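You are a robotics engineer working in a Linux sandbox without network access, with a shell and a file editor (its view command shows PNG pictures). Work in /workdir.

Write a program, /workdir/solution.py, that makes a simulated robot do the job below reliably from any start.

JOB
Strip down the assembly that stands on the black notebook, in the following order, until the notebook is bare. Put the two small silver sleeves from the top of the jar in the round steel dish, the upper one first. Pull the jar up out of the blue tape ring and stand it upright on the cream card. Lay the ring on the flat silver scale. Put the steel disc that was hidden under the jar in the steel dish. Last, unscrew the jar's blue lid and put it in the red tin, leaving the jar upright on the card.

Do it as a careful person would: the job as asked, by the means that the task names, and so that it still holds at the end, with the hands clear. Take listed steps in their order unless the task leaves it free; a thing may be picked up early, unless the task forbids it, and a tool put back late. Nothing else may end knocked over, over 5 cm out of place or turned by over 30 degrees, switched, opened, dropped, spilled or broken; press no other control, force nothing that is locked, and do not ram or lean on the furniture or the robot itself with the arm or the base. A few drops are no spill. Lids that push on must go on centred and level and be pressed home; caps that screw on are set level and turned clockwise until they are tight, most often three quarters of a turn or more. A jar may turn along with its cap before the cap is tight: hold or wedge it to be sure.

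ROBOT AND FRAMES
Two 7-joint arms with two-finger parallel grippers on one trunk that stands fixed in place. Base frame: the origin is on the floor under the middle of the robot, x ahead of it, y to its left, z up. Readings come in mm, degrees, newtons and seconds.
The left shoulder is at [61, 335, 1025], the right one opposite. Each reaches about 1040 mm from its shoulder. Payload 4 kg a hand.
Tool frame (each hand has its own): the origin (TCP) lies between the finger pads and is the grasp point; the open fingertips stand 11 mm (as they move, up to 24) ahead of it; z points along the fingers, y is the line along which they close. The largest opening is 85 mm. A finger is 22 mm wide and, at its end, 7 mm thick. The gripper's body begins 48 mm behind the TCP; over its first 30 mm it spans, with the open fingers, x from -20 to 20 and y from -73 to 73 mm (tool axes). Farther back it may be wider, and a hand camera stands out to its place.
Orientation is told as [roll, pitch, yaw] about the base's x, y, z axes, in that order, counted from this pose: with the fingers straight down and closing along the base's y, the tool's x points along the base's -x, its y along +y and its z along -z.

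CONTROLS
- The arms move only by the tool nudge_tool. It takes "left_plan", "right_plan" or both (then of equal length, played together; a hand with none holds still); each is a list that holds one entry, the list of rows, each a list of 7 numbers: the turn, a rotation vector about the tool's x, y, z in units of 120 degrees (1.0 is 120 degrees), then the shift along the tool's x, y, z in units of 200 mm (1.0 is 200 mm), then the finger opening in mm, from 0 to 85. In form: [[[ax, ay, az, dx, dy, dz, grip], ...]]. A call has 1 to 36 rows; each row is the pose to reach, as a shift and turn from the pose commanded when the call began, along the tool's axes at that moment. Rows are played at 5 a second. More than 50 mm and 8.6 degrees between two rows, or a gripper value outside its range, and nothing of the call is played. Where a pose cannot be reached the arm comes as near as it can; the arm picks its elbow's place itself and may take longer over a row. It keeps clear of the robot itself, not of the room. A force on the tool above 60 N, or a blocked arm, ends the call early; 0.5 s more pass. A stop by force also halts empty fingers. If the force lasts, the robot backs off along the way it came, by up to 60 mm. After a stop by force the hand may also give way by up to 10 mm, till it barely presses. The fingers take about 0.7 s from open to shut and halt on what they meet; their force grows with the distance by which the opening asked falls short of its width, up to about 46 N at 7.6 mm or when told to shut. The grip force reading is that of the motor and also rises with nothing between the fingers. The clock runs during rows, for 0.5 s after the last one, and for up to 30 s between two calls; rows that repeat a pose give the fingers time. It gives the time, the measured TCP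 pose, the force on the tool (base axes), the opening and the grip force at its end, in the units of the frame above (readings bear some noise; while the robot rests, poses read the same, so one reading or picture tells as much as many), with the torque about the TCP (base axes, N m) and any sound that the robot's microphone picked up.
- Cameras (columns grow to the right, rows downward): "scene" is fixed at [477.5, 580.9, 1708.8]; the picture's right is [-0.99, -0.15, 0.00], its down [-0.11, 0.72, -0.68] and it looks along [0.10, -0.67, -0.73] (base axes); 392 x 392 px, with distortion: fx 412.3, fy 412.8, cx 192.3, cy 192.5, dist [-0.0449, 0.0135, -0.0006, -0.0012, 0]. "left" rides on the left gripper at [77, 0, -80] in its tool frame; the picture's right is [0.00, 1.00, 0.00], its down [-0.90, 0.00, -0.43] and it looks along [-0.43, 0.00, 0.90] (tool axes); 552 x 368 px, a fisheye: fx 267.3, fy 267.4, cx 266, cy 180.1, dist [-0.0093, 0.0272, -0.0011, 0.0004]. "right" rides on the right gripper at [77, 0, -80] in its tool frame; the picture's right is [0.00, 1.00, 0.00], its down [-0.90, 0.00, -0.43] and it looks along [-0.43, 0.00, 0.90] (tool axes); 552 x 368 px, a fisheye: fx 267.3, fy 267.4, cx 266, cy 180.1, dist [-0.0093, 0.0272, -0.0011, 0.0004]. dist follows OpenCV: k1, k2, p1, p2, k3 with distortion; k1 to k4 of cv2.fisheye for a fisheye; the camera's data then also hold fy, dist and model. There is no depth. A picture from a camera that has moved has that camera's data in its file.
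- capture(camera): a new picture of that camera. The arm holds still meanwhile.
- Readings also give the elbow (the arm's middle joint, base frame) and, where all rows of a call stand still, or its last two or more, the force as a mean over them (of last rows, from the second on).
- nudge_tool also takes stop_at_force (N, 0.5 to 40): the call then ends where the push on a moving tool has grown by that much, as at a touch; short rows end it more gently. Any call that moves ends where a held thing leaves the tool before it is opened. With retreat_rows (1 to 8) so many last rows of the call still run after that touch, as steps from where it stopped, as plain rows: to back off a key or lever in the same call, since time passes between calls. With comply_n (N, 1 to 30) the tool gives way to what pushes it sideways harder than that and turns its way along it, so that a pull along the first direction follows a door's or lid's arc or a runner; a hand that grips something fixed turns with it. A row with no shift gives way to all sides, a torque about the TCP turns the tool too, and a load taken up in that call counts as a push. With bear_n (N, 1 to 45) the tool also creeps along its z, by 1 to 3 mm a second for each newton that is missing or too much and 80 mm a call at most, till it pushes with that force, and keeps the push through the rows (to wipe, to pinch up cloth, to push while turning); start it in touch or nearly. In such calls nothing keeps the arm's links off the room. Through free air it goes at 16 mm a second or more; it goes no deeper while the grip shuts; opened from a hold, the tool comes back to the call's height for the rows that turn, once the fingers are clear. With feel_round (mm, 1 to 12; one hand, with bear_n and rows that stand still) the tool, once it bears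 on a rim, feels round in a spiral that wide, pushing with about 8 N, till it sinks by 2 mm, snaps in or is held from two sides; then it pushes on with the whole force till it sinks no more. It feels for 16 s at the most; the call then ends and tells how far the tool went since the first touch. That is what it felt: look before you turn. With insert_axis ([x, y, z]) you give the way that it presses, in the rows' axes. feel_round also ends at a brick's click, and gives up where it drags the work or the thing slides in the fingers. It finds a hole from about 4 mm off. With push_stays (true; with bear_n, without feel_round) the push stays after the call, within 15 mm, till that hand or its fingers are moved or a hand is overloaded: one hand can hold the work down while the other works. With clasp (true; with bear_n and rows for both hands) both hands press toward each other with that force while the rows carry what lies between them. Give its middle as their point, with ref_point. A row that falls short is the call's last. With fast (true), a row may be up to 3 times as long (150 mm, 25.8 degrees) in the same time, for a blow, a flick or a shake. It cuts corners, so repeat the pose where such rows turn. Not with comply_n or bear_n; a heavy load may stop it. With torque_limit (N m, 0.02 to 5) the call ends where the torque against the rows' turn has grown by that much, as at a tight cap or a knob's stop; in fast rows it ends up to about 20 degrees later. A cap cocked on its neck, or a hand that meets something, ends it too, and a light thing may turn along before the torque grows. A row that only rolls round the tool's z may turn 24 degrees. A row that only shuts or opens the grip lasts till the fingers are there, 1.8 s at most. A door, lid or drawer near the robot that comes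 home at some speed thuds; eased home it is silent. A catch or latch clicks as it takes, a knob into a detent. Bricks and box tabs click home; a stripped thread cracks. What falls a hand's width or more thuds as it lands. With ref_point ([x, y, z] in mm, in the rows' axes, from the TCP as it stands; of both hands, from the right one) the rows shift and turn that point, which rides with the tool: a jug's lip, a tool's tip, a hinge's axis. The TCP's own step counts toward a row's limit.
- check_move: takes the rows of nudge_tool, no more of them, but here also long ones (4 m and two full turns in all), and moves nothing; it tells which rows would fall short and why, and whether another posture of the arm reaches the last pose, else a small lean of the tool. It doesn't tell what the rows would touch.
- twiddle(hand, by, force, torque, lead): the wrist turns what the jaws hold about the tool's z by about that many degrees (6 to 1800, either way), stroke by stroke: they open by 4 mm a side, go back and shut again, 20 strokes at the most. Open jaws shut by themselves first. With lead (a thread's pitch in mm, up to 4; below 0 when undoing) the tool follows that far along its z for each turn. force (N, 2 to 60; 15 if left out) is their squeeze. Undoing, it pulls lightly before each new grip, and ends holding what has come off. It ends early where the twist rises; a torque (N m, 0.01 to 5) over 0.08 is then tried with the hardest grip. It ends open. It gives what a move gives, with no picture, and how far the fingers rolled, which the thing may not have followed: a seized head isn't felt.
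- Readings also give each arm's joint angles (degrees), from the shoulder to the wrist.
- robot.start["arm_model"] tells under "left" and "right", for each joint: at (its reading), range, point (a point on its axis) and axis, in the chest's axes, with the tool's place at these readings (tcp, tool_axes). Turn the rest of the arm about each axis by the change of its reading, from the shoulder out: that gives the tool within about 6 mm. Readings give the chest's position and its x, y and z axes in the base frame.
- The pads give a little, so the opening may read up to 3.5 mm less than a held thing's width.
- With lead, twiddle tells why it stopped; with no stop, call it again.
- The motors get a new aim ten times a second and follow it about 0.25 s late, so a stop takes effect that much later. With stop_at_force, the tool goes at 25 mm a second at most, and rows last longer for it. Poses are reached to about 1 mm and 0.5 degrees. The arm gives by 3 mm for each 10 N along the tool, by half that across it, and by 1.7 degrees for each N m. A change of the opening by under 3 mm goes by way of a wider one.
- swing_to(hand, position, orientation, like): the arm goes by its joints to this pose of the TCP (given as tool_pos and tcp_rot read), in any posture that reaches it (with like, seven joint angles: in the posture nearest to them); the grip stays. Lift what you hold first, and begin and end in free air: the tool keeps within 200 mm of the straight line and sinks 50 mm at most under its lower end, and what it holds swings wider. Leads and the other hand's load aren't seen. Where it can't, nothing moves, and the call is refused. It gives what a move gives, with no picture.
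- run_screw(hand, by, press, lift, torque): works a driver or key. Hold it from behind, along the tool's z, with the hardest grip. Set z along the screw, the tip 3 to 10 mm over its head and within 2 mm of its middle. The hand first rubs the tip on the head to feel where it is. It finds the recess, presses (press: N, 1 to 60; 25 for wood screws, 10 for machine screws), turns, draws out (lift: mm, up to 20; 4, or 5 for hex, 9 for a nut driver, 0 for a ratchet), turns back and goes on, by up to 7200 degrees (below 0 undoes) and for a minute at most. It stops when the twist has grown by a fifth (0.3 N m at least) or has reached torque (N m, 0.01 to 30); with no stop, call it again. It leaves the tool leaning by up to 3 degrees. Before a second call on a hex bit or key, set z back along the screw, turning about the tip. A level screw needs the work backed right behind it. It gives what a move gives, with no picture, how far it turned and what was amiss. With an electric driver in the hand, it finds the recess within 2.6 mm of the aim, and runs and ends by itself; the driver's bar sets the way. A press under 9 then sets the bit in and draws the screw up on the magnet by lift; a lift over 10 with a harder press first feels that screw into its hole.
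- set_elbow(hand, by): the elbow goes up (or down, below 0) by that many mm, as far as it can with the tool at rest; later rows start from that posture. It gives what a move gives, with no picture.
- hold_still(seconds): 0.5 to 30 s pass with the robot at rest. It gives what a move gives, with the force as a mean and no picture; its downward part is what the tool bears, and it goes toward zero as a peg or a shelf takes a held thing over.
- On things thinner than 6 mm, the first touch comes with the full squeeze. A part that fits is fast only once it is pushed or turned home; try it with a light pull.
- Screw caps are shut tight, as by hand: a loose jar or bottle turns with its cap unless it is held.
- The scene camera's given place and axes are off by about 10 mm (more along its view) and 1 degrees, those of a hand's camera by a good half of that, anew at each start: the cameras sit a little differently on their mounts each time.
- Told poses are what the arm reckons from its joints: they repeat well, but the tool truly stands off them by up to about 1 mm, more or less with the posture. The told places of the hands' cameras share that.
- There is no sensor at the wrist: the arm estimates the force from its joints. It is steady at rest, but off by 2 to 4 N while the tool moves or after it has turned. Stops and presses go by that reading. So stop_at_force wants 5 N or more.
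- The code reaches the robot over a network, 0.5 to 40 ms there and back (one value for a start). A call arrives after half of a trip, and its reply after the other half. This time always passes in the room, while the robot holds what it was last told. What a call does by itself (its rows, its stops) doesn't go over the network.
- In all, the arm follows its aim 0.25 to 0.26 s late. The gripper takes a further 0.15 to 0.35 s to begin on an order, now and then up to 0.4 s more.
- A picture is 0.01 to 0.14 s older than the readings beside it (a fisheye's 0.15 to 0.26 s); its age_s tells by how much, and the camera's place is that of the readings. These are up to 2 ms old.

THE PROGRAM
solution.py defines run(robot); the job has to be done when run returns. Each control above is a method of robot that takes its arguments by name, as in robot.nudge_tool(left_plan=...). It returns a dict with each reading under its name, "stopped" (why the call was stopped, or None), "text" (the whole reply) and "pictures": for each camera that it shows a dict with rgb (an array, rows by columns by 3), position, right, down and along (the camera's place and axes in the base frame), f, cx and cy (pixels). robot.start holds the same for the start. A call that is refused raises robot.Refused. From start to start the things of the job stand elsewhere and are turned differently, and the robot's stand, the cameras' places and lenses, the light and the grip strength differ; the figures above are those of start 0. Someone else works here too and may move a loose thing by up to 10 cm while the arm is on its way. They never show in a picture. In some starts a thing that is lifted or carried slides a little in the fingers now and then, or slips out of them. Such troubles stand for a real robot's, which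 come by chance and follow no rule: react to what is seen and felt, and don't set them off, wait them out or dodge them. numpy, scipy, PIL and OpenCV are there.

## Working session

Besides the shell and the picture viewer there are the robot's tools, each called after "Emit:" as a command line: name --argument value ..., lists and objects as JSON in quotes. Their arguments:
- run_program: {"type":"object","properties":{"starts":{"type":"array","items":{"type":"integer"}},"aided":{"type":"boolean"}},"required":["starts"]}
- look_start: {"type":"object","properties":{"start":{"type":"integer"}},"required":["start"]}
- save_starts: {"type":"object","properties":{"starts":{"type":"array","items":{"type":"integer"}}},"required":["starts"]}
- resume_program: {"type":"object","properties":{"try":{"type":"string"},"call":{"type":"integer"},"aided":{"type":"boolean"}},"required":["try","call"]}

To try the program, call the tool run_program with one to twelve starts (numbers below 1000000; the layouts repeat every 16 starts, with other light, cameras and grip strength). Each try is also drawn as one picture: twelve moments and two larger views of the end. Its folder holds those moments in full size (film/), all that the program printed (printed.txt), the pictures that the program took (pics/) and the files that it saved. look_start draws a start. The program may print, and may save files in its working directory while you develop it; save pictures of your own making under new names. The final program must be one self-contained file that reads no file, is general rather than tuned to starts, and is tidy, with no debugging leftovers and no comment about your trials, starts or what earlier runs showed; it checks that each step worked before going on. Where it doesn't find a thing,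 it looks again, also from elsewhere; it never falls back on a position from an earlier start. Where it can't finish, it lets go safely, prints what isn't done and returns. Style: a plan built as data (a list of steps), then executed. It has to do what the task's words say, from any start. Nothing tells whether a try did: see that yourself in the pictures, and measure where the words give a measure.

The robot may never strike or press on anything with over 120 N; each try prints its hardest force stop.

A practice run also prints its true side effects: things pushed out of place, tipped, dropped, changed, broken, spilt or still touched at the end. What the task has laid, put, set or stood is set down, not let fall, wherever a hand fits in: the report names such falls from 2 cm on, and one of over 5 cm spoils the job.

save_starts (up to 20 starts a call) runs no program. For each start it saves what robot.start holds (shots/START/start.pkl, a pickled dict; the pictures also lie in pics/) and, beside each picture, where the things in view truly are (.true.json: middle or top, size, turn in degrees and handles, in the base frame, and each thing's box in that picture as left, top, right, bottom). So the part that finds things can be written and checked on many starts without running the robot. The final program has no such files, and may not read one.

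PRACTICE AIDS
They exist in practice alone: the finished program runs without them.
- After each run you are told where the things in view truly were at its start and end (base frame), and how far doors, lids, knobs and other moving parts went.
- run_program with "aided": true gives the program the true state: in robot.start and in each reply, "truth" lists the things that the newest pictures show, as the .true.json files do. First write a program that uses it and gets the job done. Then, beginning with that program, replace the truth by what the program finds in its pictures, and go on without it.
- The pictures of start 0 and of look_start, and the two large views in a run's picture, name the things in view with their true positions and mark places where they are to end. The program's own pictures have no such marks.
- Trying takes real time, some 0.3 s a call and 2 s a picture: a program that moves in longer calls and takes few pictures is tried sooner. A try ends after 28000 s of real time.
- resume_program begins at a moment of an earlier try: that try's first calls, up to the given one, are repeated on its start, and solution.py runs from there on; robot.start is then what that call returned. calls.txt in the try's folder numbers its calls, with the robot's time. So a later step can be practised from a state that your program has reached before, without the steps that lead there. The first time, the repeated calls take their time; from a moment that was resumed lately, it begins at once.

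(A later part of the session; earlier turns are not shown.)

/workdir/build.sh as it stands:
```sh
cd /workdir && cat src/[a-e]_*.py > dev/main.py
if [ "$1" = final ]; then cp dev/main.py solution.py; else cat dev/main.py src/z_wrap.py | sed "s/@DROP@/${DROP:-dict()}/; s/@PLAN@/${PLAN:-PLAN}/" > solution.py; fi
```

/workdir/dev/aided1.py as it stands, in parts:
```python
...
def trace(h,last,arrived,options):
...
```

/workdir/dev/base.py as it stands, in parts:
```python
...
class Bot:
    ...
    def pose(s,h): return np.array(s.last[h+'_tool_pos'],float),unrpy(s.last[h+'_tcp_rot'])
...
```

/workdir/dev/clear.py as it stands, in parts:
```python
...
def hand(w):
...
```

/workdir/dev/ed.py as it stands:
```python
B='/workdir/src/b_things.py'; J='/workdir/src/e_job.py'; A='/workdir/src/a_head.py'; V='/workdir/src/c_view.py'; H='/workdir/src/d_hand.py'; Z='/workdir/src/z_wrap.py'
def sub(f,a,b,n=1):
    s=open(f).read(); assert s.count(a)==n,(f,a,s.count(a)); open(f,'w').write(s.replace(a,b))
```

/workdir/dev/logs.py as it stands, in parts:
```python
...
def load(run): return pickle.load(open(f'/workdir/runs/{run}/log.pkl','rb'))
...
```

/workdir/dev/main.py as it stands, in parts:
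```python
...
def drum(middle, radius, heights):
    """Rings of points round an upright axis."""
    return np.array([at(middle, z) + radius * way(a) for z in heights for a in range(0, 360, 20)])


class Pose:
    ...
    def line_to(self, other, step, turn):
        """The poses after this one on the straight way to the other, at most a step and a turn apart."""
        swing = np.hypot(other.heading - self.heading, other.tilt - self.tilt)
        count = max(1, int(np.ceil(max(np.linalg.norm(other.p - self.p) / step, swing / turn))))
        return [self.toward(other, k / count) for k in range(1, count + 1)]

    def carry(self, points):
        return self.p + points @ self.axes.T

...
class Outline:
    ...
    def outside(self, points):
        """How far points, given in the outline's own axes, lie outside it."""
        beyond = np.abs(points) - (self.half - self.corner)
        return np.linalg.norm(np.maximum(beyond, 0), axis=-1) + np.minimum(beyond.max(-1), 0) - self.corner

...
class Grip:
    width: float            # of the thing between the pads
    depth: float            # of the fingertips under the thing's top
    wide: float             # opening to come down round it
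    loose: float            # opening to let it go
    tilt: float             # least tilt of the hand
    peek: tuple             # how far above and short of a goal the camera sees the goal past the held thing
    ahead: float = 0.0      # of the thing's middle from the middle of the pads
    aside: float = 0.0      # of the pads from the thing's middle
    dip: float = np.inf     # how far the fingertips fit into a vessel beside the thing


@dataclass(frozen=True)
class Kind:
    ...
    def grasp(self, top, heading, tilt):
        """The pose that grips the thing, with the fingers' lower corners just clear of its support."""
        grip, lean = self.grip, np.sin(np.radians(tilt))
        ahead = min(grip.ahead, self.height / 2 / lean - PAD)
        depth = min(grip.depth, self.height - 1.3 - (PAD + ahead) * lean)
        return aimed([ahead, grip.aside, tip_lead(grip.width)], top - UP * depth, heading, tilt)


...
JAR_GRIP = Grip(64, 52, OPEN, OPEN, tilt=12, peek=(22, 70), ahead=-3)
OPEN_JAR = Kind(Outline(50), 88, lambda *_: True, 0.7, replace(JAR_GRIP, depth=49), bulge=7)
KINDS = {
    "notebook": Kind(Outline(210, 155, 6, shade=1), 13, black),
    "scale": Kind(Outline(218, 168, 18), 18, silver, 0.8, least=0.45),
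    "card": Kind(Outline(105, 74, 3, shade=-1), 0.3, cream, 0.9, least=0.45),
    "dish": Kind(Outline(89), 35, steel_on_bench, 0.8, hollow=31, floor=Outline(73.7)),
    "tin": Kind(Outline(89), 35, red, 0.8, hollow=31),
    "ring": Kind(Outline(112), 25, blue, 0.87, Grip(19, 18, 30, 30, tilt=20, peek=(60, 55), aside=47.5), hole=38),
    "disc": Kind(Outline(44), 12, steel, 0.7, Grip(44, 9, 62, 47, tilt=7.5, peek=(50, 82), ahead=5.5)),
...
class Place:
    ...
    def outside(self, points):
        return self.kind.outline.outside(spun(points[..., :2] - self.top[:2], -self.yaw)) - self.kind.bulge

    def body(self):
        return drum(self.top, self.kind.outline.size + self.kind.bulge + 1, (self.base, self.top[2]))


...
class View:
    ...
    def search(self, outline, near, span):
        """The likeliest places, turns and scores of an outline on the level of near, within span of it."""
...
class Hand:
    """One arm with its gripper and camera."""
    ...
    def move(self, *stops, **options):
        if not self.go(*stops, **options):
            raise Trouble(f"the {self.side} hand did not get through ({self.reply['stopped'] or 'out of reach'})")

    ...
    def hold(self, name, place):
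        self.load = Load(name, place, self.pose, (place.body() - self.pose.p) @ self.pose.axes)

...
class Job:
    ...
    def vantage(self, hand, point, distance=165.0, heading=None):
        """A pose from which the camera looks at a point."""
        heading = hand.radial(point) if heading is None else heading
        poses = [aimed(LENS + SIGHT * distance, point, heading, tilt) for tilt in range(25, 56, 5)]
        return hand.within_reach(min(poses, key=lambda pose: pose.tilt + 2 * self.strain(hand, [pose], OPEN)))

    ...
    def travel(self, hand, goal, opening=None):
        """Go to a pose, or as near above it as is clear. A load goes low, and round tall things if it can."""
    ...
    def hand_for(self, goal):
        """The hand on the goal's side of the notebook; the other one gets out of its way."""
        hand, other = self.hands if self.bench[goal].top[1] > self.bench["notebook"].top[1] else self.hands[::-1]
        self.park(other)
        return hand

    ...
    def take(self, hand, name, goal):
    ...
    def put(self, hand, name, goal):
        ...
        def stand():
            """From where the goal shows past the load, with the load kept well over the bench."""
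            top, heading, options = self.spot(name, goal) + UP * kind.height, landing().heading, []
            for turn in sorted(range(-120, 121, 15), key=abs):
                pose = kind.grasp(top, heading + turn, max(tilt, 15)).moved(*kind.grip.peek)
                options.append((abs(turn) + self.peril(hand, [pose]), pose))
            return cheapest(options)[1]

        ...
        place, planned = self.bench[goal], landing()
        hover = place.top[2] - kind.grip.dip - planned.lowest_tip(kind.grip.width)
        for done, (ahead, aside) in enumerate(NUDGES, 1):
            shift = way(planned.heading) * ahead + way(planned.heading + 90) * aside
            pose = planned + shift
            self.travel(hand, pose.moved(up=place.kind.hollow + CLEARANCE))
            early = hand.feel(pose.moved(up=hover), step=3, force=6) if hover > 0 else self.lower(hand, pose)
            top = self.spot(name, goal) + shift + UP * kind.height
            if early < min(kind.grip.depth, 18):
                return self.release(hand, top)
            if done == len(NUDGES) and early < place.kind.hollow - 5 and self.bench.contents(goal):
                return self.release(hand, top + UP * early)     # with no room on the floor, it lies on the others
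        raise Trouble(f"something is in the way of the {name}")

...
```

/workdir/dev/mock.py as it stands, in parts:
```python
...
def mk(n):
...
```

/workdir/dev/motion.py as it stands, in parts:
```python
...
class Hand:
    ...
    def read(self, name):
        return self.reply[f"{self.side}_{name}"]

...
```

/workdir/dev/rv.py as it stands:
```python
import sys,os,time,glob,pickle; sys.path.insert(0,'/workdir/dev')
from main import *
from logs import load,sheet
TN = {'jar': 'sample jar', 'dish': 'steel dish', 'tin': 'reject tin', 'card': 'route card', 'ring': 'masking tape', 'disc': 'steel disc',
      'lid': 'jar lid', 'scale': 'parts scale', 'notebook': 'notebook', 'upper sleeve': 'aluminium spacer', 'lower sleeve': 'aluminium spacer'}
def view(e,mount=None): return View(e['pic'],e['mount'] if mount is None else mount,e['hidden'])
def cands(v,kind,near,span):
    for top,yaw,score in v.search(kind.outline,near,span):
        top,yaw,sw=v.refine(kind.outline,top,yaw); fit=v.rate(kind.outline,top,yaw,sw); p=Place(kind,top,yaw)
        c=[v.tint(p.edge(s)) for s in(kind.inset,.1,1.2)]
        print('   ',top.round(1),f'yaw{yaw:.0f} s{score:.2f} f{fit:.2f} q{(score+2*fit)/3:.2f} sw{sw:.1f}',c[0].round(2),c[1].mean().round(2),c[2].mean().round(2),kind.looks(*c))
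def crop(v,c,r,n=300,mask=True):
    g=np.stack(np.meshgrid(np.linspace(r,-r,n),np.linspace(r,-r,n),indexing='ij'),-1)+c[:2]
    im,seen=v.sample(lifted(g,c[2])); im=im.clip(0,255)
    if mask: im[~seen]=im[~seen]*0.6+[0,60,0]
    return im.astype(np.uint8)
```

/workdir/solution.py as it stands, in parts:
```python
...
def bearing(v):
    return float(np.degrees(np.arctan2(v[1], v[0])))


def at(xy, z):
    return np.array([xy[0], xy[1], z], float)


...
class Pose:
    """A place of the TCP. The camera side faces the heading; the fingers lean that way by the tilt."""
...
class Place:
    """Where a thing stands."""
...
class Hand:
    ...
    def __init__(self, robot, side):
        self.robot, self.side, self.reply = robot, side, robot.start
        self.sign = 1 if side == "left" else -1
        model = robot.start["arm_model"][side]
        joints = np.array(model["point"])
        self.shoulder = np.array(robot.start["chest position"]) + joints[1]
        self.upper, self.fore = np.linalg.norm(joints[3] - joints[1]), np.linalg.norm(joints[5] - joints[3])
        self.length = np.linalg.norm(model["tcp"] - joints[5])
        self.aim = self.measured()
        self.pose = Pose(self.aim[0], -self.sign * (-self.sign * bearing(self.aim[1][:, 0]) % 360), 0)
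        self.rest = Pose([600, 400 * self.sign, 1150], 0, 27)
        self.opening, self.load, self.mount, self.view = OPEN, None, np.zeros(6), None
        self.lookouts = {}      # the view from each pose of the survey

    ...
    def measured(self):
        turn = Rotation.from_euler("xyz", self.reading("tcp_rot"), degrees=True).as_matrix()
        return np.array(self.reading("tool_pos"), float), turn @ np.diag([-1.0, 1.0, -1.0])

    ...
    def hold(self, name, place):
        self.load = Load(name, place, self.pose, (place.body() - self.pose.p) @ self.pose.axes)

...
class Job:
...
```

Emit:
resume_program --try "032_start73067" --call 151 --aided true

```text
start 73067: the program ran to its end; ended at 281 s after 25 calls; force stops 0; side effects: none; picture: runs/033_start73067/film.png
truly, at the start (base frame, mm): aluminium spacer middle [672.0, 150.0, 1046.0], turned -90.0 degrees; steel dish middle [851.0, 203.0, 918.0], turned -113.0 degrees; aluminium spacer middle [672.0, 150.0, 1026.0], turned -90.0 degrees; sample jar middle [672.0, 150.0, 969.0], turned -90.0 degrees; route card middle [608.0, -16.0, 900.0], turned -165.0 degrees; masking tape middle [672.0, 150.0, 925.0], turned -90.0 degrees; parts scale pan top [690.0, -210.0, 918.0], turned -90.0 degrees; steel disc middle [672.0, 150.0, 919.0], turned -90.0 degrees; reject tin middle [842.0, 42.0, 918.0], turned 12.0 degrees; parts scale tare button middle [586.0, -265.0, 919.0], slid to -0.0 (shut 0.0, open 2.0); parts scale middle [672.0, -210.0, 909.0], turned -90.0 degrees; jar lid middle [672.0, 150.0, 1009.0], turned -90.0 degrees
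truly, at the end (base frame, mm): aluminium spacer middle [829.0, 223.0, 914.0], turned -83.0 degrees; steel dish middle [847.0, 204.0, 918.0], turned -114.0 degrees; aluminium spacer middle [821.0, 199.0, 914.0], turned -118.0 degrees; sample jar middle [607.0, -17.0, 944.0], turned -99.0 degrees; route card middle [608.0, -16.0, 900.0], turned -165.0 degrees; masking tape middle [681.0, -211.0, 930.0], turned -125.0 degrees; parts scale pan top [690.0, -210.0, 918.0], turned -90.0 degrees; steel disc middle [672.0, 150.0, 919.0], turned -90.0 degrees; reject tin middle [842.0, 42.0, 918.0], turned 12.0 degrees; parts scale middle [672.0, -210.0, 909.0], turned -90.0 degrees; parts scale tare button middle [586.0, -265.0, 919.0], slid to -0.0 (shut 0.0, open 2.0); jar lid middle [607.0, -17.0, 984.0], turned -99.0 degrees; notebook middle [672.0, 150.0, 906.0], turned -90.0 degrees; vee block middle [792.0, 650.0, 914.0], turned -90.0 degrees
truly, parts that move: parts scale tare button slides from 0 (shut) to 2 (open) mm: -0 at the start, -0 to -0 on the way, -0 at the end; start button slides from 0 (shut) to 4 (open) mm: -0 at the start, -0 to -0 on the way, -0 at the end; focus button slides from 0 (shut) to 4 (open) mm: -0 at the start, -0 to -0 on the way, -0 at the end
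[ 617.8 -176.  1006.4] 16.0
nominal 946.4
{} [671.7, -165.4, 997.2] [-1.4, 0.2, 0.1] [-1.4, 0.2, 0.1] 16.0 None
{'stop_at_force': 7} [671.4, -165.0, 967.4] [0.3, -1.7, 1.8] [2.0, -1.9, 0.1] 16.0 stopped in row 8 (right hand): the force on the tool changed by as muc
{'stop_at_force': 5} [671.2, -165.0, 967.3] [0.4, -0.4, 0.5] [-0.2, 0.5, 0.9] 16.0 stopped in row 4 (right hand): the force on the tool changed by as muc
{'stop_at_force': 5} [671.2, -165.0, 967.3] [-0.1, 0.2, 0.8] [-0.1, 0.0, 0.4] 16.0 stopped in row 5 (right hand): the force on the tool changed by as muc
{'stop_at_force': 10} [671.2, -166.0, 967.4] [-0.1, -0.2, 1.7] [0.8, 1.5, 1.2] 16.0 stopped in row 7 (right hand): the force on the tool changed by as muc
{'stop_at_force': 10} [671.3, -166.3, 967.4] [-1.8, -0.5, 1.1] [-1.1, 0.0, 1.3] 16.0 stopped in row 6 (right hand): the force on the tool changed by as muc
{'stop_at_force': 15} [671.9, -166.5, 967.6] [-0.2, -0.2, 1.9] [0.4, 0.3, 1.4] 16.0 stopped in row 9 (right hand): the force on the tool changed by as muc
{'stop_at_force': 15} [671.8, -166.2, 967.3] [-0.8, -1.9, 0.8] [-0.6, -2.1, 0.5] 16.0 stopped in row 10 (right hand): the force on the tool changed by as mu
{'stop_at_force': 20} [672.0, -166.0, 967.0] [-0.2, 0.8, 2.6] [-0.2, 0.0, 1.3] 16.0 stopped in row 12 (right hand): the force on the tool changed by as mu
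{} [672.1, -166.3, 966.5] [-0.5, 1.3, 0.8] [-0.5, 1.3, 0.8] 29.6 None
{} [671.1, -166.1, 1012.2] [-0.6, 1.8, -0.1] [-0.6, 1.8, -0.1] 29.6 None
```

```bash
cd /workdir && cp dev/main_030.py solution.py && ls -d runs/033* && ls runs/033*/pics | tail -8
```

```text
runs/033_start73067
181_right.json
181_right.png
185_right.json
185_right.png
204_right.json
204_right.png
209_right.json
209_right.png
```

```bash
cd /workdir && cat dev/mock.py | cut -c1-220
```

```text
import sys,json,glob,pickle,time; sys.path.insert(0,'/workdir/dev')
from rv import *
class R:
    class Refused(Exception): pass
def mk(n):
    r=R(); r.start=pickle.load(open(f'/workdir/shots/{n}/start.pkl','rb')); j=Job(r); T={}
    for f in glob.glob(f'/workdir/shots/{n}/pics/*.true.json'):
        d=json.load(open(f)); d=d if isinstance(d,list) else d.get('things',d)
        for t in d:
            if 'centre' in t: T[t['name']]=t
    ring=np.array(T['masking tape']['centre'],float)
    j.stack_up(at(ring,938))
    for k in FURNISHINGS:
        t=T.get(TN[k]) or {'centre':ring+[0,-360*(k=='scale'),0],'yaw':-90}
        j.bench[k]=Place(KINDS[k],at(t['centre'],900+KINDS[k].height),t['yaw']+90*(k in ('notebook','scale')))
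    return j
if __name__=='__main__':
  for n in range(16):
    j=mk(n); out=[]
    def play(h,poses,**o): h.pose=poses[-1]; h.reply={**h.reply,'stopped':None,h.side+'_grip_width':h.opening or W[0]}; REC.append((h.load and h.load.name,poses)); return True
    Hand.play=play; Hand.settle=lambda h:None; W=[0]; REC=[]
    j.locate=lambda hand,name,stand=None: j.travel(hand,stand() if stand else j.vantage(hand,j.bench[name].top))
    j.lower=lambda hand,pose:(hand.move(pose),0)[1]
    for h in j.hands: h.pose=h.rest
    for name,goal in (('upper sleeve','dish'),('lower sleeve','dish'),('jar','card'),('ring','scale'),('disc','dish')):
        h=j.hand_for(goal); W[0]=KINDS[name].grip.width; j.take(h,name,goal); REC.clear(); t=time.time(); j.put(h,name,goal)
        P=np.array([p.p for p in REC[0][1]]); a,b=P[0],P[-1]; u=(b-a)[:2]/np.linalg.norm((b-a)[:2]); dev=(P[:,:2]-a[:2])@[u[1],-u[0]]
        out.append(f"{name[:2]} z{P[:,2].max():.0f} d{dev[abs(dev).argmax()]:.0f} x{P[:,0].min():.0f} h{REC[0][1][-1].heading:.0f} {time.time()-t:.1f}s")
    print(n,j.bench['card'].top[:2].round(),' | '.join(out))
```

```bash
cd /workdir && cat > dev/mock2.py <<'E'
import sys; sys.path.insert(0,'/workdir/dev')
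from mock import *
for n in range(16):
    j=mk(n); out=[]
    def play(h,poses,**o): h.pose=poses[-1]; h.reply={**h.reply,'stopped':None,h.side+'_grip_width':h.opening or W[0]}; REC.append((h.load and h.load.name,poses,h.load)); return True
    Hand.play=play; Hand.settle=lambda h:None; W=[0]; REC=[]
    j.locate=lambda hand,name,stand=None: j.travel(hand,stand() if stand else j.vantage(hand,j.bench[name].top))
    j.lower=lambda hand,pose:(hand.move(pose),0)[1]
    for h in j.hands: h.pose=h.rest
    for name,goal in (('upper sleeve','dish'),('lower sleeve','dish'),('jar','card'),('ring','scale')):
        h=j.hand_for(goal); W[0]=KINDS[name].grip.width; j.take(h,name,goal); REC.clear(); j.put(h,name,goal)
    body=drum(KINDS['ring'].grip.aside*0+REC[0][2].source.top,56,(913,)); body=(body-REC[0][2].grasp.p)@REC[0][2].grasp.axes
    poses=[q for a,b in zip(REC[0][1],REC[0][1][1:]) for q in a.line_to(b,4,5)]
    pts=np.vstack([p.carry(body) for p in poses])
    for o in ('jar','tin','dish'):
        pl=j.bench[o]; d=pl.outside(pts); over=pts[d<0,2]
        out.append(f"{o}: over by {over.min()-pl.top[2]:.0f}" if len(over) else f"{o}: beside {d.min():.0f}")
    print(n,f'top base z{pts[:,2].max():.0f}',' | '.join(out))
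E
python3 dev/mock2.py
```

```text
0 top base z978 jar: beside 35 | tin: over by 14 | dish: beside 120
1 top base z978 jar: beside 32 | tin: over by 21 | dish: beside 222
2 top base z978 jar: beside 19 | tin: beside 41 | dish: beside 290
3 top base z978 jar: beside 15 | tin: over by 14 | dish: beside 214
4 top base z978 jar: beside 32 | tin: over by 15 | dish: beside 211
5 top base z978 jar: beside 25 | tin: over by 14 | dish: beside 296
6 top base z978 jar: beside 30 | tin: over by 14 | dish: beside 247
7 top base z978 jar: beside 27 | tin: over by 14 | dish: beside 146
8 top base z978 jar: beside 27 | tin: over by 14 | dish: beside 272
9 top base z978 jar: beside 53 | tin: over by 14 | dish: beside 116
10 top base z978 jar: beside 17 | tin: beside 17 | dish: beside 263
11 top base z978 jar: beside 21 | tin: beside 19 | dish: beside 76
12 top base z978 jar: beside 79 | tin: beside 118 | dish: beside 210
13 top base z978 jar: beside 63 | tin: over by 14 | dish: beside 56
14 top base z978 jar: beside 28 | tin: beside 76 | dish: beside 157
15 top base z978 jar: beside 39 | tin: over by 14 | dish: beside 75
```

```bash
cd /workdir && python3 - <<'E'
import glob,re,collections
D=collections.defaultdict(list)
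for f in glob.glob('runs/0[1-3]*/trace.txt'):
    step=''
    for l in open(f):
        if ' STEP ' in l: step=l.split(' STEP ')[1].strip()
        m=re.search(r'LOWER (-?[\d.]+)',l)
        if m: D[step].append(float(m[1]))
for k,v in D.items(): print(k,len(v),sorted(v)[:2],sorted(v)[-8:])
E
python3 - <<'E'
import sys; sys.path.insert(0,'/workdir/dev')
from ed import *
sub(B,'''    dip: float = np.inf     # how far the fingertips fit into a vessel beside the thing
''','''    dip: float = np.inf     # how far the fingertips fit into a vessel beside the thing
    sag: float = 0.0        # by how much a thing that is held off its middle may come to hang lower
''')
sub(B,'''Grip(19, 18, 30, 30, tilt=20, peek=(60, 55), aside=47.5), hole=38),''','''RING_GRIP, hole=38),''')
sub(B,'''OPEN_JAR = Kind(''','''RING_GRIP = Grip(19, 18, 30, 30, tilt=20, peek=(60, 55), aside=47.5, sag=16)
OPEN_JAR = Kind(''')
sub(B,'''    def body(self):
        return drum(self.top, self.kind.outline.size + self.kind.bulge + 1, (self.base, self.top[2]))''','''    def body(self, sag=0.0):
        return drum(self.top, self.kind.outline.size + self.kind.bulge + 1, (self.base - sag, self.top[2]))''')
sub(H,'''(place.body() - self.pose.p) @ self.pose.axes)''','''(place.body(place.kind.grip.sag) - self.pose.p) @ self.pose.axes)''')
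sub(J,'''            if early < min(kind.grip.depth, 18):''','''            if early < min(kind.grip.depth, 18) + kind.grip.sag:''')
E
cd /workdir; awk 'length>120 {print FILENAME": "FNR}' src/[a-e]_*.py; sh build.sh; diff dev/main_030.py dev/main.py; python3 dev/mock2.py
```

```text
put the upper sleeve in the dish 109 [-1.4, -1.1] [0.3, 0.4, 0.4, 0.4, 0.4, 0.5, 1.8, 4.8]
put the lower sleeve in the dish 112 [-1.3, -1.1] [0.8, 1.0, 1.1, 2.0, 2.3, 2.4, 10.3, 13.3]
stand the jar on the card 105 [-4.2, -0.8] [1.0, 1.1, 1.2, 1.2, 1.2, 1.7, 3.4, 3.5]
lay the ring on the scale 108 [-3.3, -3.1] [15.0, 16.7, 16.7, 16.8, 16.9, 17.1, 17.3, 18.0]
put the disc in the dish 90 [-0.9, -0.8] [0.8, 0.9, 1.0, 1.0, 1.3, 1.4, 3.0, 19.4]
leave the jar upright on the card 6 [-0.3, -0.3] [-0.3, -0.3, 0.1, 0.2, 0.3, 0.7]
slide the lower sleeve aside 1 [-0.5] [-0.5]
put the lid in the tin 1 [0.0] [0.0]
196a197
>     sag: float = 0.0        # by how much a thing that is held off its middle may come to hang lower
272a274
> RING_GRIP = Grip(19, 18, 30, 30, tilt=20, peek=(60, 55), aside=47.5, sag=16)
280c282
<     "ring": Kind(Outline(112), 25, blue, 0.87, Grip(19, 18, 30, 30, tilt=20, peek=(60, 55), aside=47.5), hole=38),
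---
>     "ring": Kind(Outline(112), 25, blue, 0.87, RING_GRIP, hole=38),
327,328c329,330
<     def body(self):
<         return drum(self.top, self.kind.outline.size + self.kind.bulge + 1, (self.base, self.top[2]))
---
>     def body(self, sag=0.0):
>         return drum(self.top, self.kind.outline.size + self.kind.bulge + 1, (self.base - sag, self.top[2]))
753c755
<         self.load = Load(name, place, self.pose, (place.body() - self.pose.p) @ self.pose.axes)
---
>         self.load = Load(name, place, self.pose, (place.body(place.kind.grip.sag) - self.pose.p) @ self.pose.axes)
1222c1224
<             if early < min(kind.grip.depth, 18):
---
>             if early < min(kind.grip.depth, 18) + kind.grip.sag:
0 top base z978 jar: beside 35 | tin: over by 30 | dish: beside 120
1 top base z978 jar: beside 32 | tin: over by 30 | dish: beside 222
2 top base z978 jar: beside 19 | tin: beside 41 | dish: beside 290
3 top base z978 jar: beside 15 | tin: over by 30 | dish: beside 214
4 top base z978 jar: beside 32 | tin: over by 30 | dish: beside 211
5 top base z978 jar: beside 25 | tin: over by 30 | dish: beside 296
6 top base z978 jar: beside 30 | tin: over by 30 | dish: beside 247
7 top base z978 jar: beside 27 | tin: over by 30 | dish: beside 146
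8 top base z978 jar: beside 27 | tin: over by 30 | dish: beside 272
9 top base z978 jar: beside 53 | tin: over by 30 | dish: beside 116
10 top base z978 jar: beside 17 | tin: beside 17 | dish: beside 263
11 top base z978 jar: beside 21 | tin: beside 19 | dish: beside 76
12 top base z978 jar: beside 79 | tin: beside 118 | dish: beside 210
13 top base z978 jar: beside 63 | tin: over by 30 | dish: beside 56
14 top base z978 jar: beside 28 | tin: beside 76 | dish: beside 157
15 top base z978 jar: beside 39 | tin: over by 30 | dish: beside 75
```

Emit:
run_program --starts '[73067,314,1072]' --aided true

```text
start 73067: the program ran to its end; ended at 410 s after 239 calls; force stops 0; side effects: none; picture: runs/034_start73067/film.png
truly, at the start (base frame, mm): aluminium spacer middle [672.0, 150.0, 1046.0], turned -90.0 degrees; steel dish middle [851.0, 203.0, 918.0], turned -113.0 degrees; aluminium spacer middle [672.0, 150.0, 1026.0], turned -90.0 degrees; sample jar middle [672.0, 150.0, 969.0], turned -90.0 degrees; route card middle [608.0, -16.0, 900.0], turned -165.0 degrees; masking tape middle [672.0, 150.0, 925.0], turned -90.0 degrees; parts scale pan top [690.0, -210.0, 918.0], turned -90.0 degrees; steel disc middle [672.0, 150.0, 919.0], turned -90.0 degrees; reject tin middle [842.0, 42.0, 918.0], turned 12.0 degrees; parts scale tare button middle [586.0, -265.0, 919.0], slid to -0.0 (shut 0.0, open 2.0); parts scale middle [672.0, -210.0, 909.0], turned -90.0 degrees; jar lid middle [672.0, 150.0, 1009.0], turned -90.0 degrees
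truly, at the end (base frame, mm): aluminium spacer middle [829.0, 221.0, 914.0], turned -80.0 degrees; steel dish middle [847.0, 203.0, 918.0], turned -114.0 degrees; aluminium spacer middle [821.0, 198.0, 914.0], turned -118.0 degrees; sample jar middle [606.0, -17.0, 944.0], turned -100.0 degrees; route card middle [607.0, -16.0, 900.0], turned -166.0 degrees; masking tape middle [683.0, -210.0, 930.0], turned -123.0 degrees; parts scale pan top [690.0, -210.0, 918.0], turned -90.0 degrees; steel disc middle [857.0, 199.0, 910.0], turned -91.0 degrees; reject tin middle [841.0, 42.0, 918.0], turned 12.0 degrees; parts scale tare button middle [586.0, -265.0, 919.0], slid to -0.0 (shut 0.0, open 2.0); parts scale middle [672.0, -210.0, 909.0], turned -90.0 degrees; notebook middle [672.0, 150.0, 906.0], turned -90.0 degrees; orange switch cable middle [963.0, -454.0, 1069.0]; start button middle [845.0, -662.0, 962.0], slid to -0.0 (shut 0.0, open 4.0); focus button middle [845.0, -720.0, 962.0], slid to -0.0 (shut 0.0, open 4.0)
truly, parts that move: parts scale tare button slides from 0 (shut) to 2 (open) mm: -0 at the start, -0 to -0 on the way, -0 at the end; start button slides from 0 (shut) to 4 (open) mm: -0 at the start, -0 to -0 on the way, -0 at the end; focus button slides from 0 (shut) to 4 (open) mm: -0 at the start, -0 to -0 on the way, -0 at the end
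The job is done.

start 314: the program ran to its end; ended at 409 s after 236 calls; force stops 0; side effects: none; picture: runs/034_start314/film.png
truly, at the start (base frame, mm): aluminium spacer middle [608.0, 100.0, 1046.0], turned -90.0 degrees; steel dish middle [625.0, 460.0, 918.0], turned 51.0 degrees; aluminium spacer middle [608.0, 100.0, 1026.0], turned -90.0 degrees; sample jar middle [608.0, 100.0, 969.0], turned -90.0 degrees; route card middle [578.0, -71.0, 900.0], turned 46.0 degrees; masking tape middle [608.0, 100.0, 925.0], turned -90.0 degrees; parts scale pan top [626.0, -260.0, 918.0], turned -90.0 degrees; steel disc middle [608.0, 100.0, 919.0], turned -90.0 degrees; reject tin middle [801.0, -63.0, 918.0], turned 16.0 degrees; jar lid middle [608.0, 100.0, 1009.0], turned -90.0 degrees; parts scale tare button middle [522.0, -315.0, 919.0], slid to -0.0 (shut 0.0, open 2.0); parts scale middle [608.0, -260.0, 909.0], turned -90.0 degrees; notebook middle [608.0, 100.0, 906.0], turned -90.0 degrees
truly, at the end (base frame, mm): aluminium spacer middle [605.0, 442.0, 914.0], turned -59.0 degrees; steel dish middle [625.0, 459.0, 918.0], turned 51.0 degrees; aluminium spacer middle [600.0, 467.0, 914.0], turned -26.0 degrees; sample jar middle [578.0, -71.0, 944.0], turned -104.0 degrees; route card middle [577.0, -71.0, 900.0], turned 46.0 degrees; masking tape middle [621.0, -259.0, 930.0], turned -127.0 degrees; parts scale pan top [626.0, -260.0, 918.0], turned -90.0 degrees; steel disc middle [636.0, 461.0, 910.0], turned -55.0 degrees; reject tin middle [801.0, -64.0, 918.0], turned 16.0 degrees; parts scale tare button middle [522.0, -315.0, 919.0], slid to -0.0 (shut 0.0, open 2.0); parts scale middle [608.0, -260.0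, 909.0], turned -90.0 degrees; vee block middle [728.0, 600.0, 914.0], turned -90.0 degrees; orange switch cable middle [913.0, -504.0, 1069.0]; notebook middle [608.0, 100.0, 906.0], turned -90.0 degrees; sample stand middle [838.0, 600.0, 912.0], turned -90.0 degrees; aluminium tag middle [713.0, 700.0, 901.0], turned -93.0 degrees
truly, parts that move: parts scale tare button slides from 0 (shut) to 2 (open) mm: -0 at the start, -0 to -0 on the way, -0 at the end; start button slides from 0 (shut) to 4 (open) mm: -0 at the start, -0 to -0 on the way, -0 at the end
The job is done.

start 1072: the program ran to its end; ended at 407 s after 238 calls; force stops 0; side effects: none; picture: runs/034_start1072/film.png
truly, at the start (base frame, mm): aluminium spacer middle [670.0, -6.0, 1046.0], turned -90.0 degrees; steel dish middle [661.0, 210.0, 918.0], turned 131.0 degrees; aluminium spacer middle [670.0, -6.0, 1026.0], turned -90.0 degrees; sample jar middle [670.0, -6.0, 969.0], turned -90.0 degrees; route card middle [526.0, -213.0, 900.0], turned 92.0 degrees; masking tape middle [670.0, -6.0, 925.0], turned -90.0 degrees; parts scale pan top [688.0, -366.0, 918.0], turned -90.0 degrees; steel disc middle [670.0, -6.0, 919.0], turned -90.0 degrees; reject tin middle [668.0, -197.0, 918.0], turned 101.0 degrees; jar lid middle [670.0, -6.0, 1009.0], turned -90.0 degrees; notebook middle [670.0, -6.0, 906.0], turned -90.0 degrees; parts scale tare button middle [584.0, -421.0, 919.0], slid to -0.0 (shut 0.0, open 2.0)
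truly, at the end (base frame, mm): aluminium spacer middle [634.0, 203.0, 914.0], turned -65.0 degrees; steel dish middle [659.0, 210.0, 918.0], turned 131.0 degrees; aluminium spacer middle [639.0, 226.0, 914.0], turned -48.0 degrees; sample jar middle [527.0, -213.0, 944.0], turned -98.0 degrees; route card middle [526.0, -213.0, 900.0], turned 92.0 degrees; masking tape middle [686.0, -364.0, 930.0], turned -125.0 degrees; parts scale pan top [688.0, -366.0, 918.0], turned -90.0 degrees; steel disc middle [671.0, 208.0, 910.0], turned -71.0 degrees; reject tin middle [667.0, -197.0, 918.0], turned 101.0 degrees; parts scale tare button middle [584.0, -421.0, 919.0], slid to -0.0 (shut 0.0, open 2.0); parts scale middle [670.0, -366.0, 909.0], turned -90.0 degrees; vee block middle [790.0, 494.0, 914.0], turned -90.0 degrees; jar lid middle [667.0, -197.0, 911.0], turned -130.0 degrees; orange switch cable middle [913.0, -554.0, 1069.0]; aluminium tag middle [775.0, 594.0, 901.0], turned -93.0 degrees; sample stand middle [900.0, 494.0, 912.0], turned -90.0 degrees
truly, parts that move: parts scale tare button slides from 0 (shut) to 2 (open) mm: -0 at the start, -0 to -0 on the way, -0 at the end
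The job is done.
```

```bash
cd /workdir && python3 dev/su.py 034 2>&1 | cut -c1-200 | grep -v SWING; sh build.sh final; cp solution.py dev/main_034.py; tail -9 solution.py
```

```text
== 034_start1072 0.12 [6] 0.16 [6, 6] 0.11 [6] 0.19 [6, 6] | lower -0.1 1.2 -0.3 3.4 1.0 | lid q0.95 [0. 1. 0.]
== 034_start314 0.11 [6] 0.17 [6, 6] 0.08 [6] 0.16 [6, 6] | lower -0.1 -0.4 1.0 0.6 -0.0 | lid q0.89 [-1.9  0.2  0. ]
   big lower#36:[0.4, -2.3, 0.0]
    moved ring#33:5.6
== 034_start73067 0.05 [6] 0.08 [6, 6] 0.08 [6] 0.11 [6, 6] | lower 0.1 -0.4 3.3 0.4 0.6 | lid q0.94 [-0.8 -0.5  0. ]
   big scale#32:[-2.6, -0.6, 0.0]
    moved dish#21:7.9
    moved ring#33:7.1

def run(robot):
    job = Job(robot)
    for done, step in enumerate(PLAN):
        if not job.carry_out(step):
            job.carry_out(PLAN[-1])
            print("Not done: " + "; ".join(step.aim for step in PLAN[done:-1] or PLAN[-1:]))
            return
    print("The job is done.")
```

```bash
cd /workdir && python3 - <<'E'
import pickle, numpy as np
s=pickle.load(open('shots/11/start.pkl','rb'))
def plain(o):
    if isinstance(o,dict): return {k:plain(v) for k,v in o.items()}
    return np.asarray(o).tolist()
extra={k:plain(s[k]) for k in ('arm_model','chest position')}
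open('solution.py','w').write(open('dev/main_034.py').read()+f'''
def run(robot):
    class W:
        start={{**robot.hold_still(seconds=0.5), **{extra!r}}}
        def __getattr__(s,k): return getattr(robot,k)
    job=Job(W()); h=job.hands[1]; p,A=h.measured()
    for n,xy,yaw in (('notebook',(672,150),0),('scale',(672,-210),0),('card',(608,-16),15),('dish',(847,204),0),('tin',(842,42),0),('jar',(607,-17),0)):
        job.bench[n]=Place(KINDS[n],at(xy,900+KINDS[n].height),yaw)
    ring=Place(KINDS['ring'],at((672,150),938)); h.pose=ring.kind.grasp(ring.top,30,20); h.hold('ring',ring)
    h.pose=Pose(p,bearing(A[:,0]),20); h.opening=0
    job.locate=lambda *a: None
    low=Job.lower
    def lower(hand,pose):
        print('from',round(hand.pose.p[2]-pose.p[2],1)); e=low(hand,pose); print('early',round(e,1)); return e
    job.lower=lower
    job.put(h,'ring','scale'); print('put done',h.width)
''')
E
```

```text
(no output)
```

Emit:
resume_program --try "032_start73067" --call 151 --aided true

```text
start 73067: the program ran to its end; ended at 262 s after 11 calls; force stops 0; side effects: none; picture: runs/035_start73067/film.png
truly, at the start (base frame, mm): aluminium spacer middle [672.0, 150.0, 1046.0], turned -90.0 degrees; steel dish middle [851.0, 203.0, 918.0], turned -113.0 degrees; aluminium spacer middle [672.0, 150.0, 1026.0], turned -90.0 degrees; sample jar middle [672.0, 150.0, 969.0], turned -90.0 degrees; route card middle [608.0, -16.0, 900.0], turned -165.0 degrees; masking tape middle [672.0, 150.0, 925.0], turned -90.0 degrees; parts scale pan top [690.0, -210.0, 918.0], turned -90.0 degrees; steel disc middle [672.0, 150.0, 919.0], turned -90.0 degrees; reject tin middle [842.0, 42.0, 918.0], turned 12.0 degrees; parts scale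 tare button middle [586.0, -265.0, 919.0], slid to -0.0 (shut 0.0, open 2.0); parts scale middle [672.0, -210.0, 909.0], turned -90.0 degrees; jar lid middle [672.0, 150.0, 1009.0], turned -90.0 degrees
truly, at the end (base frame, mm): aluminium spacer middle [829.0, 223.0, 914.0], turned -83.0 degrees; steel dish middle [847.0, 204.0, 918.0], turned -114.0 degrees; aluminium spacer middle [821.0, 199.0, 914.0], turned -118.0 degrees; sample jar middle [607.0, -17.0, 944.0], turned -99.0 degrees; route card middle [608.0, -16.0, 900.0], turned -165.0 degrees; masking tape middle [681.0, -210.0, 930.0], turned -125.0 degrees; parts scale pan top [690.0, -210.0, 918.0], turned -90.0 degrees; steel disc middle [672.0, 150.0, 919.0], turned -90.0 degrees; reject tin middle [842.0, 42.0, 918.0], turned 12.0 degrees; parts scale middle [672.0, -210.0, 909.0], turned -90.0 degrees; jar lid middle [607.0, -17.0, 984.0], turned -99.0 degrees; notebook middle [672.0, 150.0, 906.0], turned -90.0 degrees; marked pin middle [1061.0, -161.0, 935.0], turned -58.0 degrees; marked pin middle [1061.0, -170.0, 935.0], turned -138.0 degrees; marked pin middle [1061.0, -152.0, 935.0], turned 93.0 degrees; marked pin middle [1061.0, -179.0, 935.0], turned -102.0 degrees
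truly, parts that move: parts scale tare button slides from 0 (shut) to 2 (open) mm: -0 at the start, -0 to -0 on the way, -0 at the end
from 30.0
early 19.5
put done 29.6
```

```bash
cd /workdir && sh build.sh final && cmp solution.py dev/main_034.py && wc -l solution.py
```

```text
1446 solution.py
```

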